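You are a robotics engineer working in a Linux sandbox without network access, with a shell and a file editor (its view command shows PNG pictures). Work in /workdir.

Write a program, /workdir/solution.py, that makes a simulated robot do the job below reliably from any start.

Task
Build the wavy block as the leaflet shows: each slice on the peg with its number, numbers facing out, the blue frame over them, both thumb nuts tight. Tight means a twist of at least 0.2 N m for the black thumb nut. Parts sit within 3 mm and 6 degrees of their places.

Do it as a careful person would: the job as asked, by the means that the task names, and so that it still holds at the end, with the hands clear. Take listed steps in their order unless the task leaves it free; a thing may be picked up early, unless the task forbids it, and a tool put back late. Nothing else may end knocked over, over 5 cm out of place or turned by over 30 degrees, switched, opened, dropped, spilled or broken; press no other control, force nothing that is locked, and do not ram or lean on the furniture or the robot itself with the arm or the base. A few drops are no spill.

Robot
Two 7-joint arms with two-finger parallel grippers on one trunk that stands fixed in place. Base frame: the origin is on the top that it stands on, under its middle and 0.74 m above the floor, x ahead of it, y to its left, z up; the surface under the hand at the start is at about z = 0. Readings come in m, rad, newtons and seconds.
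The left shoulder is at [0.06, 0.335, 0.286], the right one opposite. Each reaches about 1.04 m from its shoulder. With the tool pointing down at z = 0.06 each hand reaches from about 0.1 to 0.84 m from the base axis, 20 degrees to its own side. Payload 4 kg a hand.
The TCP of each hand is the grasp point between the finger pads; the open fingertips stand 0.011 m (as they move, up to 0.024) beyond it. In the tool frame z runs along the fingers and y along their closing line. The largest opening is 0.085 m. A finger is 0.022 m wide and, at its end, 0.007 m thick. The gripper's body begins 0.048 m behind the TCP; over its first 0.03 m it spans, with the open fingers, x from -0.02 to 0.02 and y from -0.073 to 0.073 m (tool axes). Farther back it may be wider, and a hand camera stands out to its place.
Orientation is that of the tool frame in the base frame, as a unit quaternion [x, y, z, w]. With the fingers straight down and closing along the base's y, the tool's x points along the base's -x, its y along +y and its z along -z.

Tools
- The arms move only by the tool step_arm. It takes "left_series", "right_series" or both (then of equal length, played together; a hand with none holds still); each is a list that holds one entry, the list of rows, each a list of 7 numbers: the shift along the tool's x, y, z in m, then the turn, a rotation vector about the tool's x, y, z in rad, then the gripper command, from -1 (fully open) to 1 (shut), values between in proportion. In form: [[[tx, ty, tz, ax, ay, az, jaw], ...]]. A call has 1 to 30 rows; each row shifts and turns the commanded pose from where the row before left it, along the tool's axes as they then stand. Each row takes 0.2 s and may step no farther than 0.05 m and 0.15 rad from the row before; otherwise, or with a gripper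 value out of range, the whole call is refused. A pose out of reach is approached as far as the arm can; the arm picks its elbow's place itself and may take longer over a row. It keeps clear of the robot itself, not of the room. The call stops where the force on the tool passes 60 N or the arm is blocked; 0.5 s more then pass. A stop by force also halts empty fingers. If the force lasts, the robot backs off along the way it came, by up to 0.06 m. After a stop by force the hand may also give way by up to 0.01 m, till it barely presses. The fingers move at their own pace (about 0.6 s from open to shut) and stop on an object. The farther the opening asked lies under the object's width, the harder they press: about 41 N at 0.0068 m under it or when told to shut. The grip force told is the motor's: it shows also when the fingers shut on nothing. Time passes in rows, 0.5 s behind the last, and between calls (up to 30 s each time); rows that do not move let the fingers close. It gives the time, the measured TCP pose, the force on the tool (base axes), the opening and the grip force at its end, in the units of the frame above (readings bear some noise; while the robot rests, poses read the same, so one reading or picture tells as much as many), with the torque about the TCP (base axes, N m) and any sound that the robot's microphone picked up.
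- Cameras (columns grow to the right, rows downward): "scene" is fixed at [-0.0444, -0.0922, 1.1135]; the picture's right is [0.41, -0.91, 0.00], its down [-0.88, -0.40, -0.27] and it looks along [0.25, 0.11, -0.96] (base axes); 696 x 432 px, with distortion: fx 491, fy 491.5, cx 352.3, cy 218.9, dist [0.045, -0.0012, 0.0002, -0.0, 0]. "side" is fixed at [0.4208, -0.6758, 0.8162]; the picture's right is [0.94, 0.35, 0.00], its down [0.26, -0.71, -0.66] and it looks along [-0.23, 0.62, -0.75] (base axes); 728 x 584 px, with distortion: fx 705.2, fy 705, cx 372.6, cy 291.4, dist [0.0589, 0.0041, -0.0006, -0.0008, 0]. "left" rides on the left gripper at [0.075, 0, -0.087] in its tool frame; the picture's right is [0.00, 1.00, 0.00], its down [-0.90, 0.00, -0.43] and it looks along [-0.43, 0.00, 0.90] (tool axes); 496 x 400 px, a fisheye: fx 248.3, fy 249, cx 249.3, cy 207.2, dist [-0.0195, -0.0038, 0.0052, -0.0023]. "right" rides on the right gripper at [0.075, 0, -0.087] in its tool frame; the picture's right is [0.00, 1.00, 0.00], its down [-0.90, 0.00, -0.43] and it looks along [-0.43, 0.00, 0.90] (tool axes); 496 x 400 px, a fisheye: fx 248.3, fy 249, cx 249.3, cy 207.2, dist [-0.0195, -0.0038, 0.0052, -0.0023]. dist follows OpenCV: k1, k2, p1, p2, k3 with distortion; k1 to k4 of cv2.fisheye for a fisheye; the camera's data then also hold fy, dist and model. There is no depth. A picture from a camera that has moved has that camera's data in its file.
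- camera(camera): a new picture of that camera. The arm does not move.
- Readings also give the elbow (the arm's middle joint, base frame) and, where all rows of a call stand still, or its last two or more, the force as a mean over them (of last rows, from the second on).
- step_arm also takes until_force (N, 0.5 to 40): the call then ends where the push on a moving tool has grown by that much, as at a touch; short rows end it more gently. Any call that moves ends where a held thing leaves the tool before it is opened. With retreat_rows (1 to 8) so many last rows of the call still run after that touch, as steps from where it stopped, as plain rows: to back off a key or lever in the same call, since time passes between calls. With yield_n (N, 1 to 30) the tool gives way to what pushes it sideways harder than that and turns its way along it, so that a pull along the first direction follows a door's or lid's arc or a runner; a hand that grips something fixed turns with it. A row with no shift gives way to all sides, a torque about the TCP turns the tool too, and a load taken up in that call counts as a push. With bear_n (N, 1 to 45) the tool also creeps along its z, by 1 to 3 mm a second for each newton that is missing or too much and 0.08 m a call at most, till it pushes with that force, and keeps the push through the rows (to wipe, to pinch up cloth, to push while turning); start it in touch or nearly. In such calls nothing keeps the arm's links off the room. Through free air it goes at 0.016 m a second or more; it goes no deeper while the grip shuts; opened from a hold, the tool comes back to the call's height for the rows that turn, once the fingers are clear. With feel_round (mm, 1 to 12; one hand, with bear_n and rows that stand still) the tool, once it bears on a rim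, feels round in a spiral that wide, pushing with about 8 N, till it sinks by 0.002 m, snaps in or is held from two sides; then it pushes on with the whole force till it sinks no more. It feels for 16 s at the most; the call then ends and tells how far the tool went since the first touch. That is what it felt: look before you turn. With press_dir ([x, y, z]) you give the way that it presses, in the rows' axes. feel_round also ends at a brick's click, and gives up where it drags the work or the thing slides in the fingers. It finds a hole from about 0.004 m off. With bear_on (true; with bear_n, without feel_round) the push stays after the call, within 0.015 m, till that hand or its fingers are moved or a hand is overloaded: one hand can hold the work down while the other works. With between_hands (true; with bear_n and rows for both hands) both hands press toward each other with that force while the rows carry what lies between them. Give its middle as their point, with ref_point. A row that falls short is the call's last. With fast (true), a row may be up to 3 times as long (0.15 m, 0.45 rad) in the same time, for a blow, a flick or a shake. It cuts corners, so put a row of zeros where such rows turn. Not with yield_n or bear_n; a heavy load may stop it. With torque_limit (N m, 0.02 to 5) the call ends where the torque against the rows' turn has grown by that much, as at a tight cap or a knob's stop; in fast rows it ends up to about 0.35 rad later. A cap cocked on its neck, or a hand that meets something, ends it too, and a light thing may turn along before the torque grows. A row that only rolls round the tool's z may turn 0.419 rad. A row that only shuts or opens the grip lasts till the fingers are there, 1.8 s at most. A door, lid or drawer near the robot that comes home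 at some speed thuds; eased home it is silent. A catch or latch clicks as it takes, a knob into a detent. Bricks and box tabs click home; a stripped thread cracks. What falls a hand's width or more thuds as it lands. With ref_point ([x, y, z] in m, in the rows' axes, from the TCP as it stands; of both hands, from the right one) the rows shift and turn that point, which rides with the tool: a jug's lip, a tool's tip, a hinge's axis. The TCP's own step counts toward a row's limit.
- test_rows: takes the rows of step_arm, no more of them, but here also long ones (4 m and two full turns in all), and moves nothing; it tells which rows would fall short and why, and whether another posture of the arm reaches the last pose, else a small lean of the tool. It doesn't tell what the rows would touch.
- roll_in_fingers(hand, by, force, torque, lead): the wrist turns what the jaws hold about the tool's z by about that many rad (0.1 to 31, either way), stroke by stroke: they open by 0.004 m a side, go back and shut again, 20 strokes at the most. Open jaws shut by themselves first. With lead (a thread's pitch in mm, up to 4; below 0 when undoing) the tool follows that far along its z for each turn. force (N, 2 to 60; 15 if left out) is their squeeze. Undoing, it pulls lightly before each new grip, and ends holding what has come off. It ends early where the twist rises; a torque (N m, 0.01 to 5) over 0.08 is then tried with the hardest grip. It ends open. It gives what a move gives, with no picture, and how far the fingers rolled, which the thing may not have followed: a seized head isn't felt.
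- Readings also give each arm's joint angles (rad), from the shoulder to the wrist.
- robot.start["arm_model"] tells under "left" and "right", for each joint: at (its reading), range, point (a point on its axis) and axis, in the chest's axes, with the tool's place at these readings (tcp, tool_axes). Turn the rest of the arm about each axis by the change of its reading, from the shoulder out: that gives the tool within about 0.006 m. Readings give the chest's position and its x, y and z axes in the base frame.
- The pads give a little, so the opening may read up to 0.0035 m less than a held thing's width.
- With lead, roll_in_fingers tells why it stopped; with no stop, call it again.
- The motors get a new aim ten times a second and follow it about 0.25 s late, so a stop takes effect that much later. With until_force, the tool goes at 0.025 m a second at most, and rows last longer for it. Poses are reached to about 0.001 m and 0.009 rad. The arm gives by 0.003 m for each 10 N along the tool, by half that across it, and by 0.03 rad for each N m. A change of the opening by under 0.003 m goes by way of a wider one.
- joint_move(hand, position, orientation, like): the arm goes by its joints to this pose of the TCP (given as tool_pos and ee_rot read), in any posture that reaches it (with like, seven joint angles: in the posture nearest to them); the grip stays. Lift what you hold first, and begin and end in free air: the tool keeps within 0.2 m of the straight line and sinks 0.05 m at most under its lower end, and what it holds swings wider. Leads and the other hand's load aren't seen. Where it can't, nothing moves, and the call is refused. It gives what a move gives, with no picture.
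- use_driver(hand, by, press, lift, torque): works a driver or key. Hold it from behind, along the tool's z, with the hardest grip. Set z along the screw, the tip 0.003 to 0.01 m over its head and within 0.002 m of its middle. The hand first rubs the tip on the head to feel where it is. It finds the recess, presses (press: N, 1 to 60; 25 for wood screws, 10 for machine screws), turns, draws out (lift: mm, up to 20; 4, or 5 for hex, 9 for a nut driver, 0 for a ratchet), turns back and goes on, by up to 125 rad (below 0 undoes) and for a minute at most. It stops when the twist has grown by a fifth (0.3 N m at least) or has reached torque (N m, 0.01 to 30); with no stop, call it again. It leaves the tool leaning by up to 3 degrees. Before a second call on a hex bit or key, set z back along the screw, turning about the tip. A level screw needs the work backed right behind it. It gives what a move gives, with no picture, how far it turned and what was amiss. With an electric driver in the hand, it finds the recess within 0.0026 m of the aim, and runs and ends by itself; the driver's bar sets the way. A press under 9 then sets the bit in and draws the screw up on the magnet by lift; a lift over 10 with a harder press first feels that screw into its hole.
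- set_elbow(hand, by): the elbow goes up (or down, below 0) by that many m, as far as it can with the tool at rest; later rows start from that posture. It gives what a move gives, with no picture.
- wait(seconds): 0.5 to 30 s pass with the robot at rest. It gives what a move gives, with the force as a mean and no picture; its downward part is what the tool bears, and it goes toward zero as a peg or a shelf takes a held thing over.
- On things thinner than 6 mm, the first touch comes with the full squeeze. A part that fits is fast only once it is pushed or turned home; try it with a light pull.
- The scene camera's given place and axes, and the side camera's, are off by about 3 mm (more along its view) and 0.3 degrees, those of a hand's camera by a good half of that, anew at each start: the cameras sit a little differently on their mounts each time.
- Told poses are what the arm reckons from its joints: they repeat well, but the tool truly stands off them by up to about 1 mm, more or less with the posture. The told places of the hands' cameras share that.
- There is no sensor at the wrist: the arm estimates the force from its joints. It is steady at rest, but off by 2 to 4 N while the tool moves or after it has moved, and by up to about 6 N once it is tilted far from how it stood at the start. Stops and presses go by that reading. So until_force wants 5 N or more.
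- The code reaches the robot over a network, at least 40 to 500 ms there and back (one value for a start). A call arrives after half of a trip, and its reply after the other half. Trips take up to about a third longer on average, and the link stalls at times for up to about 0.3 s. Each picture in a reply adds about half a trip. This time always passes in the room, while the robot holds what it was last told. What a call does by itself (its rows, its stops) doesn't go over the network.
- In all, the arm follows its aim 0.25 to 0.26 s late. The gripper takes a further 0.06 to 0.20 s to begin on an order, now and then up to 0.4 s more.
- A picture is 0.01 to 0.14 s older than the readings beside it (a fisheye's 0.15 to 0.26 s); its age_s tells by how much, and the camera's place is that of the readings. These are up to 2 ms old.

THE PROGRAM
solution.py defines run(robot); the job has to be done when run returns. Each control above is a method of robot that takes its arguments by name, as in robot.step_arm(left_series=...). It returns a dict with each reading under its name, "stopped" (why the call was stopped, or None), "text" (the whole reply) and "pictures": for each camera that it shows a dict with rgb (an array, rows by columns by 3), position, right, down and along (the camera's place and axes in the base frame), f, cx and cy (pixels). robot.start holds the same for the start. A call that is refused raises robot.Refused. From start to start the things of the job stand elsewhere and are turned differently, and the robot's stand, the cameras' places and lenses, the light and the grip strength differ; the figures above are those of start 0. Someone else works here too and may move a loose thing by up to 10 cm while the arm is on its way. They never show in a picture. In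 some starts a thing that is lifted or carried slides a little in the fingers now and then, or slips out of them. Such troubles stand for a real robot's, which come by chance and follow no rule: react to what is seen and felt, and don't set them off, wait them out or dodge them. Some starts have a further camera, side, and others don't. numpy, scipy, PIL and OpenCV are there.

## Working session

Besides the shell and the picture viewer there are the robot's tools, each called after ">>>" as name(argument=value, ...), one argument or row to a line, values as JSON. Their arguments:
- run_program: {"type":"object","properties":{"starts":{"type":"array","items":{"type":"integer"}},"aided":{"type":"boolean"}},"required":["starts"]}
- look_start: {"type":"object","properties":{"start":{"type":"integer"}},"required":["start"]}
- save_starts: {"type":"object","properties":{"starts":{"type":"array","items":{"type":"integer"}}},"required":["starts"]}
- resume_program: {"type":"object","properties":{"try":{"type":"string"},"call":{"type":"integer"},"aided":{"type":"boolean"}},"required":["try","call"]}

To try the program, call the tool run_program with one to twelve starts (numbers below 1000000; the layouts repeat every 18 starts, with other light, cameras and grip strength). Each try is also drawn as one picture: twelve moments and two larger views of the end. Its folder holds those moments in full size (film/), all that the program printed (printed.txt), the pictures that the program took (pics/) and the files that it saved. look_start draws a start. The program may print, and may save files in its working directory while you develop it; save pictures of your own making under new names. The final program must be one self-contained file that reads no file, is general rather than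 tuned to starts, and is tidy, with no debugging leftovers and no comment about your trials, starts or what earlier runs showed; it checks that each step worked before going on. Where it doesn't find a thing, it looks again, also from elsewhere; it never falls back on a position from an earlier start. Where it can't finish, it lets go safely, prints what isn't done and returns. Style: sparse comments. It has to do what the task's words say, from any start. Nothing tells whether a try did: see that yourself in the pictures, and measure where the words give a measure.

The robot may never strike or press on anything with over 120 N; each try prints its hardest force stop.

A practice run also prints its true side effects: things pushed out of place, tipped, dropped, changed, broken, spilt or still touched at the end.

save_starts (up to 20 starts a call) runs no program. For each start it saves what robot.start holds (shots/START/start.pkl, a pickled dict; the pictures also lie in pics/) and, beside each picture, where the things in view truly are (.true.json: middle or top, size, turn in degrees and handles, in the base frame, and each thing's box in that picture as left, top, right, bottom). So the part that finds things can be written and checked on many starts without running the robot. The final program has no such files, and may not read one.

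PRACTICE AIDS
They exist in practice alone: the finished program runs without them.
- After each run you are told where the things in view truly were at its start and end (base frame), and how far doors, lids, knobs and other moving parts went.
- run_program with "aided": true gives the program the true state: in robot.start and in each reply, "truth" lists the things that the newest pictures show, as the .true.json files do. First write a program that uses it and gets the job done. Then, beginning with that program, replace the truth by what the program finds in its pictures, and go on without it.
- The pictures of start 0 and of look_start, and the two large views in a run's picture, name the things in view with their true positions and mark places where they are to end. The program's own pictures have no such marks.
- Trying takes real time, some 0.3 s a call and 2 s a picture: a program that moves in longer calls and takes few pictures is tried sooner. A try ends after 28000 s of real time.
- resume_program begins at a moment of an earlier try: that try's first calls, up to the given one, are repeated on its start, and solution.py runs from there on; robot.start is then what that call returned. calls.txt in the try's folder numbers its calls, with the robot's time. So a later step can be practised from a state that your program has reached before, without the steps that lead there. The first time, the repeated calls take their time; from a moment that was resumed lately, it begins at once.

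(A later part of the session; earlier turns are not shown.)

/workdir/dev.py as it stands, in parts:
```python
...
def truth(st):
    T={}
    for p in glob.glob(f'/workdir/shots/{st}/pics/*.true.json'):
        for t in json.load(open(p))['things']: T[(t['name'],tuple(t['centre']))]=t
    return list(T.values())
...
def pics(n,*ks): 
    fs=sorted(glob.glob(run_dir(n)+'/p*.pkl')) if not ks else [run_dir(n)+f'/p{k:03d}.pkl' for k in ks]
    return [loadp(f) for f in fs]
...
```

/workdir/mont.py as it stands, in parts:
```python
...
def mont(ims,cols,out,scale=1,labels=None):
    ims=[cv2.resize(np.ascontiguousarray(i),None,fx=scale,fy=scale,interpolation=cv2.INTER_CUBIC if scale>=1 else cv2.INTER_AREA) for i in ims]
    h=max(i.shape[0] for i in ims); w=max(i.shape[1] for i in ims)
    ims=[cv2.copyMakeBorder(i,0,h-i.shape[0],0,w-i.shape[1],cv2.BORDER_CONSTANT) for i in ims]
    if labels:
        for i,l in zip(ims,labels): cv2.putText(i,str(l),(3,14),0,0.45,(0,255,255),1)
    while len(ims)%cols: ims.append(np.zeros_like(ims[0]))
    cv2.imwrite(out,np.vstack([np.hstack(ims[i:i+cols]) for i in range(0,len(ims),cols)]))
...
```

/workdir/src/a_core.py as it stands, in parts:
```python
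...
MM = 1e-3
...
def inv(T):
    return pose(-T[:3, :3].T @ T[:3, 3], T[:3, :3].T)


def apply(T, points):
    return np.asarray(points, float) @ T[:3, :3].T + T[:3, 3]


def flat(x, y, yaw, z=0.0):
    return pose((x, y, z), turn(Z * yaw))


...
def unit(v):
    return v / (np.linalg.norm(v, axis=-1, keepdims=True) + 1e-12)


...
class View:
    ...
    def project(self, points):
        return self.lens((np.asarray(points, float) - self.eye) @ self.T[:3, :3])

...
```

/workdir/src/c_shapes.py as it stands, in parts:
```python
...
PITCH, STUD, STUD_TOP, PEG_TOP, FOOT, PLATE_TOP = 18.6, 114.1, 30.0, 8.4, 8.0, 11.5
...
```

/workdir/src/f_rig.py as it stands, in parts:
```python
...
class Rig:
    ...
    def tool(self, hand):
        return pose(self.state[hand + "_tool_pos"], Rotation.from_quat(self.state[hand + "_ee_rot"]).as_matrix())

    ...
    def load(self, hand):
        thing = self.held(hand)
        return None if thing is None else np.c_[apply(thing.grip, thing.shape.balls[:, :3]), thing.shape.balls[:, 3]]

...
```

View /workdir/v/a.png

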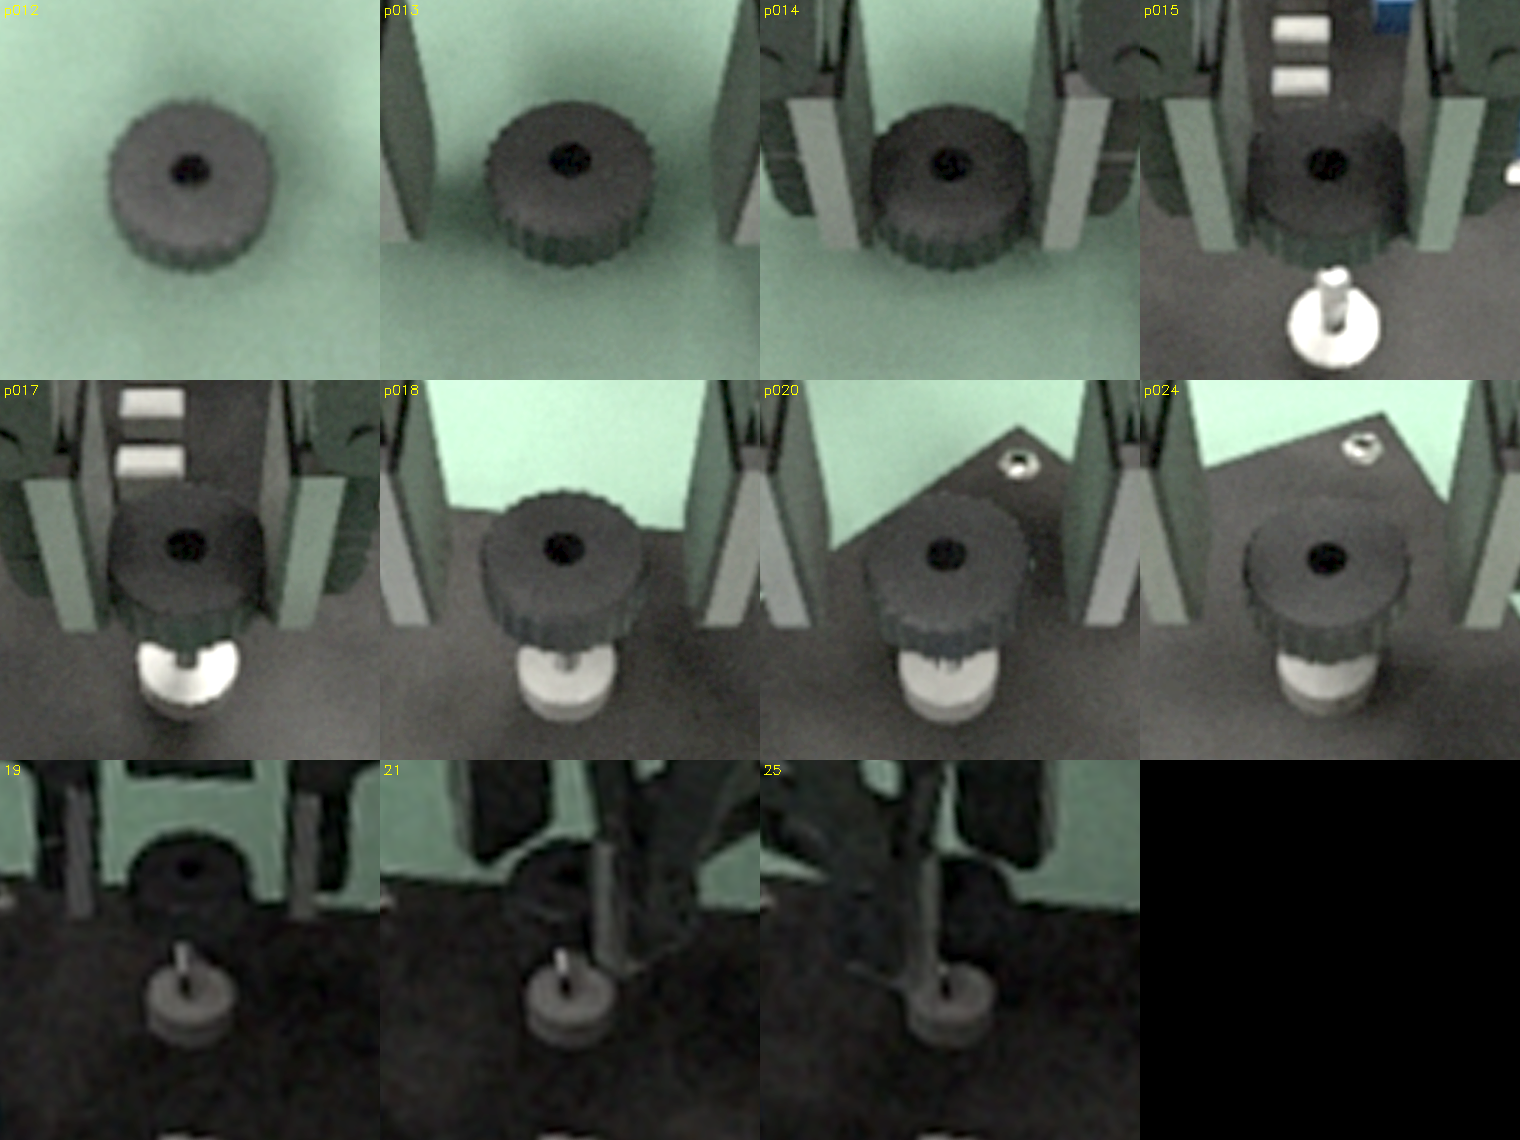

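```bash
cd /workdir && cat > t10.py <<'E'
from dev import *
# hole position
def hole(p,guess):
    g=np.linspace(-.007,.007,57); P=guess+g[:,None,None]*X+g[None,:,None]*Y
    uv=p.project(P).astype(np.float32); im=cv2.remap(p.light.mean(2),uv[...,0],uv[...,1],cv2.INTER_CUBIC)
    lo,hi=np.percentile(im,3),np.percentile(im,65); w=np.clip((0.5*(lo+hi)-im)/(hi-lo)*4+.5,0,1)
    l,n=ndimage.label(w>.1); k=l.flat[ndimage.gaussian_filter(im,4).argmin()]; w=w*(l==k)
    return (P*w[...,None]).sum((0,1))/w.sum(), np.sqrt(w.sum()/np.pi)*.25, lo**(1/2.2)*255,hi**(1/2.2)*255
P=flat(0.2916,0.0593,-1.5712,0.0115); st=apply(P,(-STUD*MM,0,0))
for p in pics(6,12,13,14):
    print(p.name,hole(p,np.array([.1996,.2127,.015])), p.tool[:3,3])
for p in pics(6,14,15,16,17):
    c=hole(p,apply(p.tool,(0,0,.0135)))
    print(p.name,apply(inv(p.tool),c[0])*1000,c[1:], (c[0]-st)*1000)
for p,z in zip(pics(6,17,18,20,22,24),(45,44,41,39,37)):
    c=hole(p,st+Z*z*MM); d=unit(c[0]-p.eye); t=((st-p.eye)[:2]@d[:2])/(d[:2]@d[:2]); q=p.eye+t*d
    print(p.name,(q-st)*1000,c[1:],(p.tool[:3,3]-st)*1000)
for s in range(18): print(s,sorted(round(t['size'][2]*1000) for t in truth(s) if t['name']=='block slice'))
E
python3 t10.py
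cat > t11.py <<'E'
from dev import *
ims=[]
for st in (0,2,4,8,9,13,16,17):
    s=pickle.load(open(f'shots/{st}/start.pkl','rb'))
    for c in ('scene','right'):
        rgb=s['pictures'][c]['rgb']
        L=np.log(cv2.GaussianBlur(rgb.astype(np.float32),(0,0),0.8)+8); g=L[...,1]-(L[...,0]+L[...,2])/2
        t=g>0.12; ref=np.median(g[t]); print(st,c,round(ref,3),np.percentile(g[t],[10,90]),np.exp(np.median(L[t],0))-8,np.percentile(np.exp(L[t].mean(1))-8,[5,95]))
        if st in(0,8,13):
            ims.append(cv2.resize(rgb[:,:,::-1],None,fx=400/rgb.shape[0],fy=400/rgb.shape[0])[:,:640]); ims.append(cv2.resize(cv2.applyColorMap(np.uint8(np.clip(g/ref*170,0,255)),cv2.COLORMAP_TURBO),None,fx=400/rgb.shape[0],fy=400/rgb.shape[0])[:,:640])
mont(ims,4,'v/a.png',0.75)
E
python3 t11.py
```

```text
p012 (array([0.1997, 0.2127, 0.015 ]), np.float32(3.3046424), np.float32(2.2154143), np.float32(23.889433)) [0.1995 0.2126 0.0867]
p013 (array([0.1996, 0.2134, 0.015 ]), np.float32(3.577967), np.float32(1.053396), np.float32(12.683111)) [0.2005 0.2124 0.0278]
p014 (array([0.1997, 0.2126, 0.015 ]), np.float32(3.4497569), np.float32(0.9868328), np.float32(10.001939)) [0.2001 0.2123 0.0284]
p014 [-0.2878  0.4484 13.4998] (np.float32(3.4598057), np.float32(0.98041666), np.float32(10.0588875)) [-91.9075  39.2125   3.4168]
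p015 [ 0.0009 -1.8861 13.4991] (np.float32(4.437371), np.float32(0.7567824), np.float32(11.390646)) [-0.7789  0.187  64.1068]
p016 [ 0.0392  0.1941 13.5001] (np.float32(3.5955896), np.float32(0.84145266), np.float32(10.224188)) [ 2.0528 -0.1375 48.7833]
p017 [ 0.1408 -2.228  13.5067] (np.float32(4.6834755), np.float32(0.77175534), np.float32(12.230145)) [-1.8835  0.1456 46.59  ]
p017 [-2.0604  0.079  46.462 ] (np.float32(4.820723), np.float32(0.77280736), np.float32(12.154662)) [ 0.3853  0.0117 60.09  ]
p018 [-0.7976 -0.1217 44.129 ] (np.float32(3.4695077), np.float32(0.974654), np.float32(16.6954)) [ 0.1999 -0.2974 58.6658]
p020 [-0.4398  0.3911 41.5786] (np.float32(3.484354), np.float32(2.0043697), np.float32(16.649426)) [ 0.0461  0.0953 57.0983]
p022 [-0.597   0.5446 39.1129] (np.float32(3.4212158), np.float32(2.4668462), np.float32(18.677927)) [-0.4025  0.3231 54.8896]
p024 [-0.1163 -0.269  38.1197] (np.float32(3.457255), np.float32(0.7741232), np.float32(22.01147)) [-1.0455  0.7948 53.355 ]
0 [44, 51, 53, 57, 57, 68, 68, 70]
1 [44, 51, 53, 57, 57, 68, 68, 70]
2 [44, 51, 53, 57, 57, 68, 68, 70]
3 [44, 51, 53, 57, 57, 68, 68, 70]
4 [44, 51, 53, 57, 57, 68, 68, 70]
5 [44, 51, 53, 57, 57, 68, 68, 70]
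6 [44, 51, 53, 57, 57, 68, 68, 70]
7 [44, 51, 53, 57, 57, 68, 68, 70]
8 [44, 51, 53, 57, 57, 68, 68, 70]
9 [44, 51, 53, 57, 57, 68, 68, 70]
10 [44, 51, 53, 57, 57, 68, 68, 70]
11 [44, 51, 53, 57, 57, 68, 68, 70]
12 [44, 51, 53, 57, 57, 68, 68, 70]
13 [44, 51, 53, 57, 57, 68, 68, 70]
14 [44, 51, 53, 57, 57, 68, 68, 70]
15 [44, 51, 53, 57, 57, 68, 68, 70]
16 [44, 51, 53, 57, 57, 68, 68, 70]
17 [44, 51, 53, 57, 57, 68, 68, 70]
0 scene 0.196 [0.168  0.2105] [ 89.8464 114.2538  95.0062] [ 68.811 119.024]
0 right 0.2 [0.1622 0.2235] [ 99.1224 128.0091 105.6758] [ 15.7207 123.9122]
2 scene 0.196 [0.1648 0.2159] [ 87.1935 110.6667  92.3025] [ 65.8956 115.4381]
2 right 0.196 [0.1524 0.2191] [ 99.6261 125.2682 100.686 ] [ 14.7096 132.1763]
4 scene 0.185 [0.1623 0.2019] [ 83.4159 107.1879  91.8711] [ 64.9241 114.3571]
4 right 0.196 [0.1651 0.2119] [102.8756 138.2873 121.6645] [ 78.9815 139.4971]
8 scene 0.18 [0.1522 0.1991] [ 98.0869 132.3067 120.1515] [ 75.8573 142.4745]
8 right 0.167 [0.1377 0.1922] [104.5916 129.0346 110.4916] [ 63.5774 133.5715]
9 scene 0.189 [0.1603 0.2057] [ 91.2765 113.2516  93.6044] [ 68.8556 119.0561]
9 right 0.2 [0.1574 0.2197] [107.2519 134.852  109.1705] [ 16.649  134.3211]
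13 scene 0.196 [0.1673 0.2099] [ 79.7357 102.8564  86.8121] [ 58.457  110.5901]
13 right 0.202 [0.1605 0.2233] [101.8203 135.0457 114.7614] [ 40.1591 138.0329]
16 scene 0.18 [0.1477 0.1997] [109.9373 136.4324 114.3216] [ 83.0198 141.8655]
16 right 0.163 [0.132 0.186] [145.6011 171.1062 141.723 ] [100.8563 172.3537]
17 scene 0.17 [0.1437 0.1894] [117.4138 142.5384 119.8172] [ 90.259  152.8764]
17 right 0.15 [0.1301 0.1807] [131.1571 160.323  142.3625] [ 96.4458 161.4636]
```

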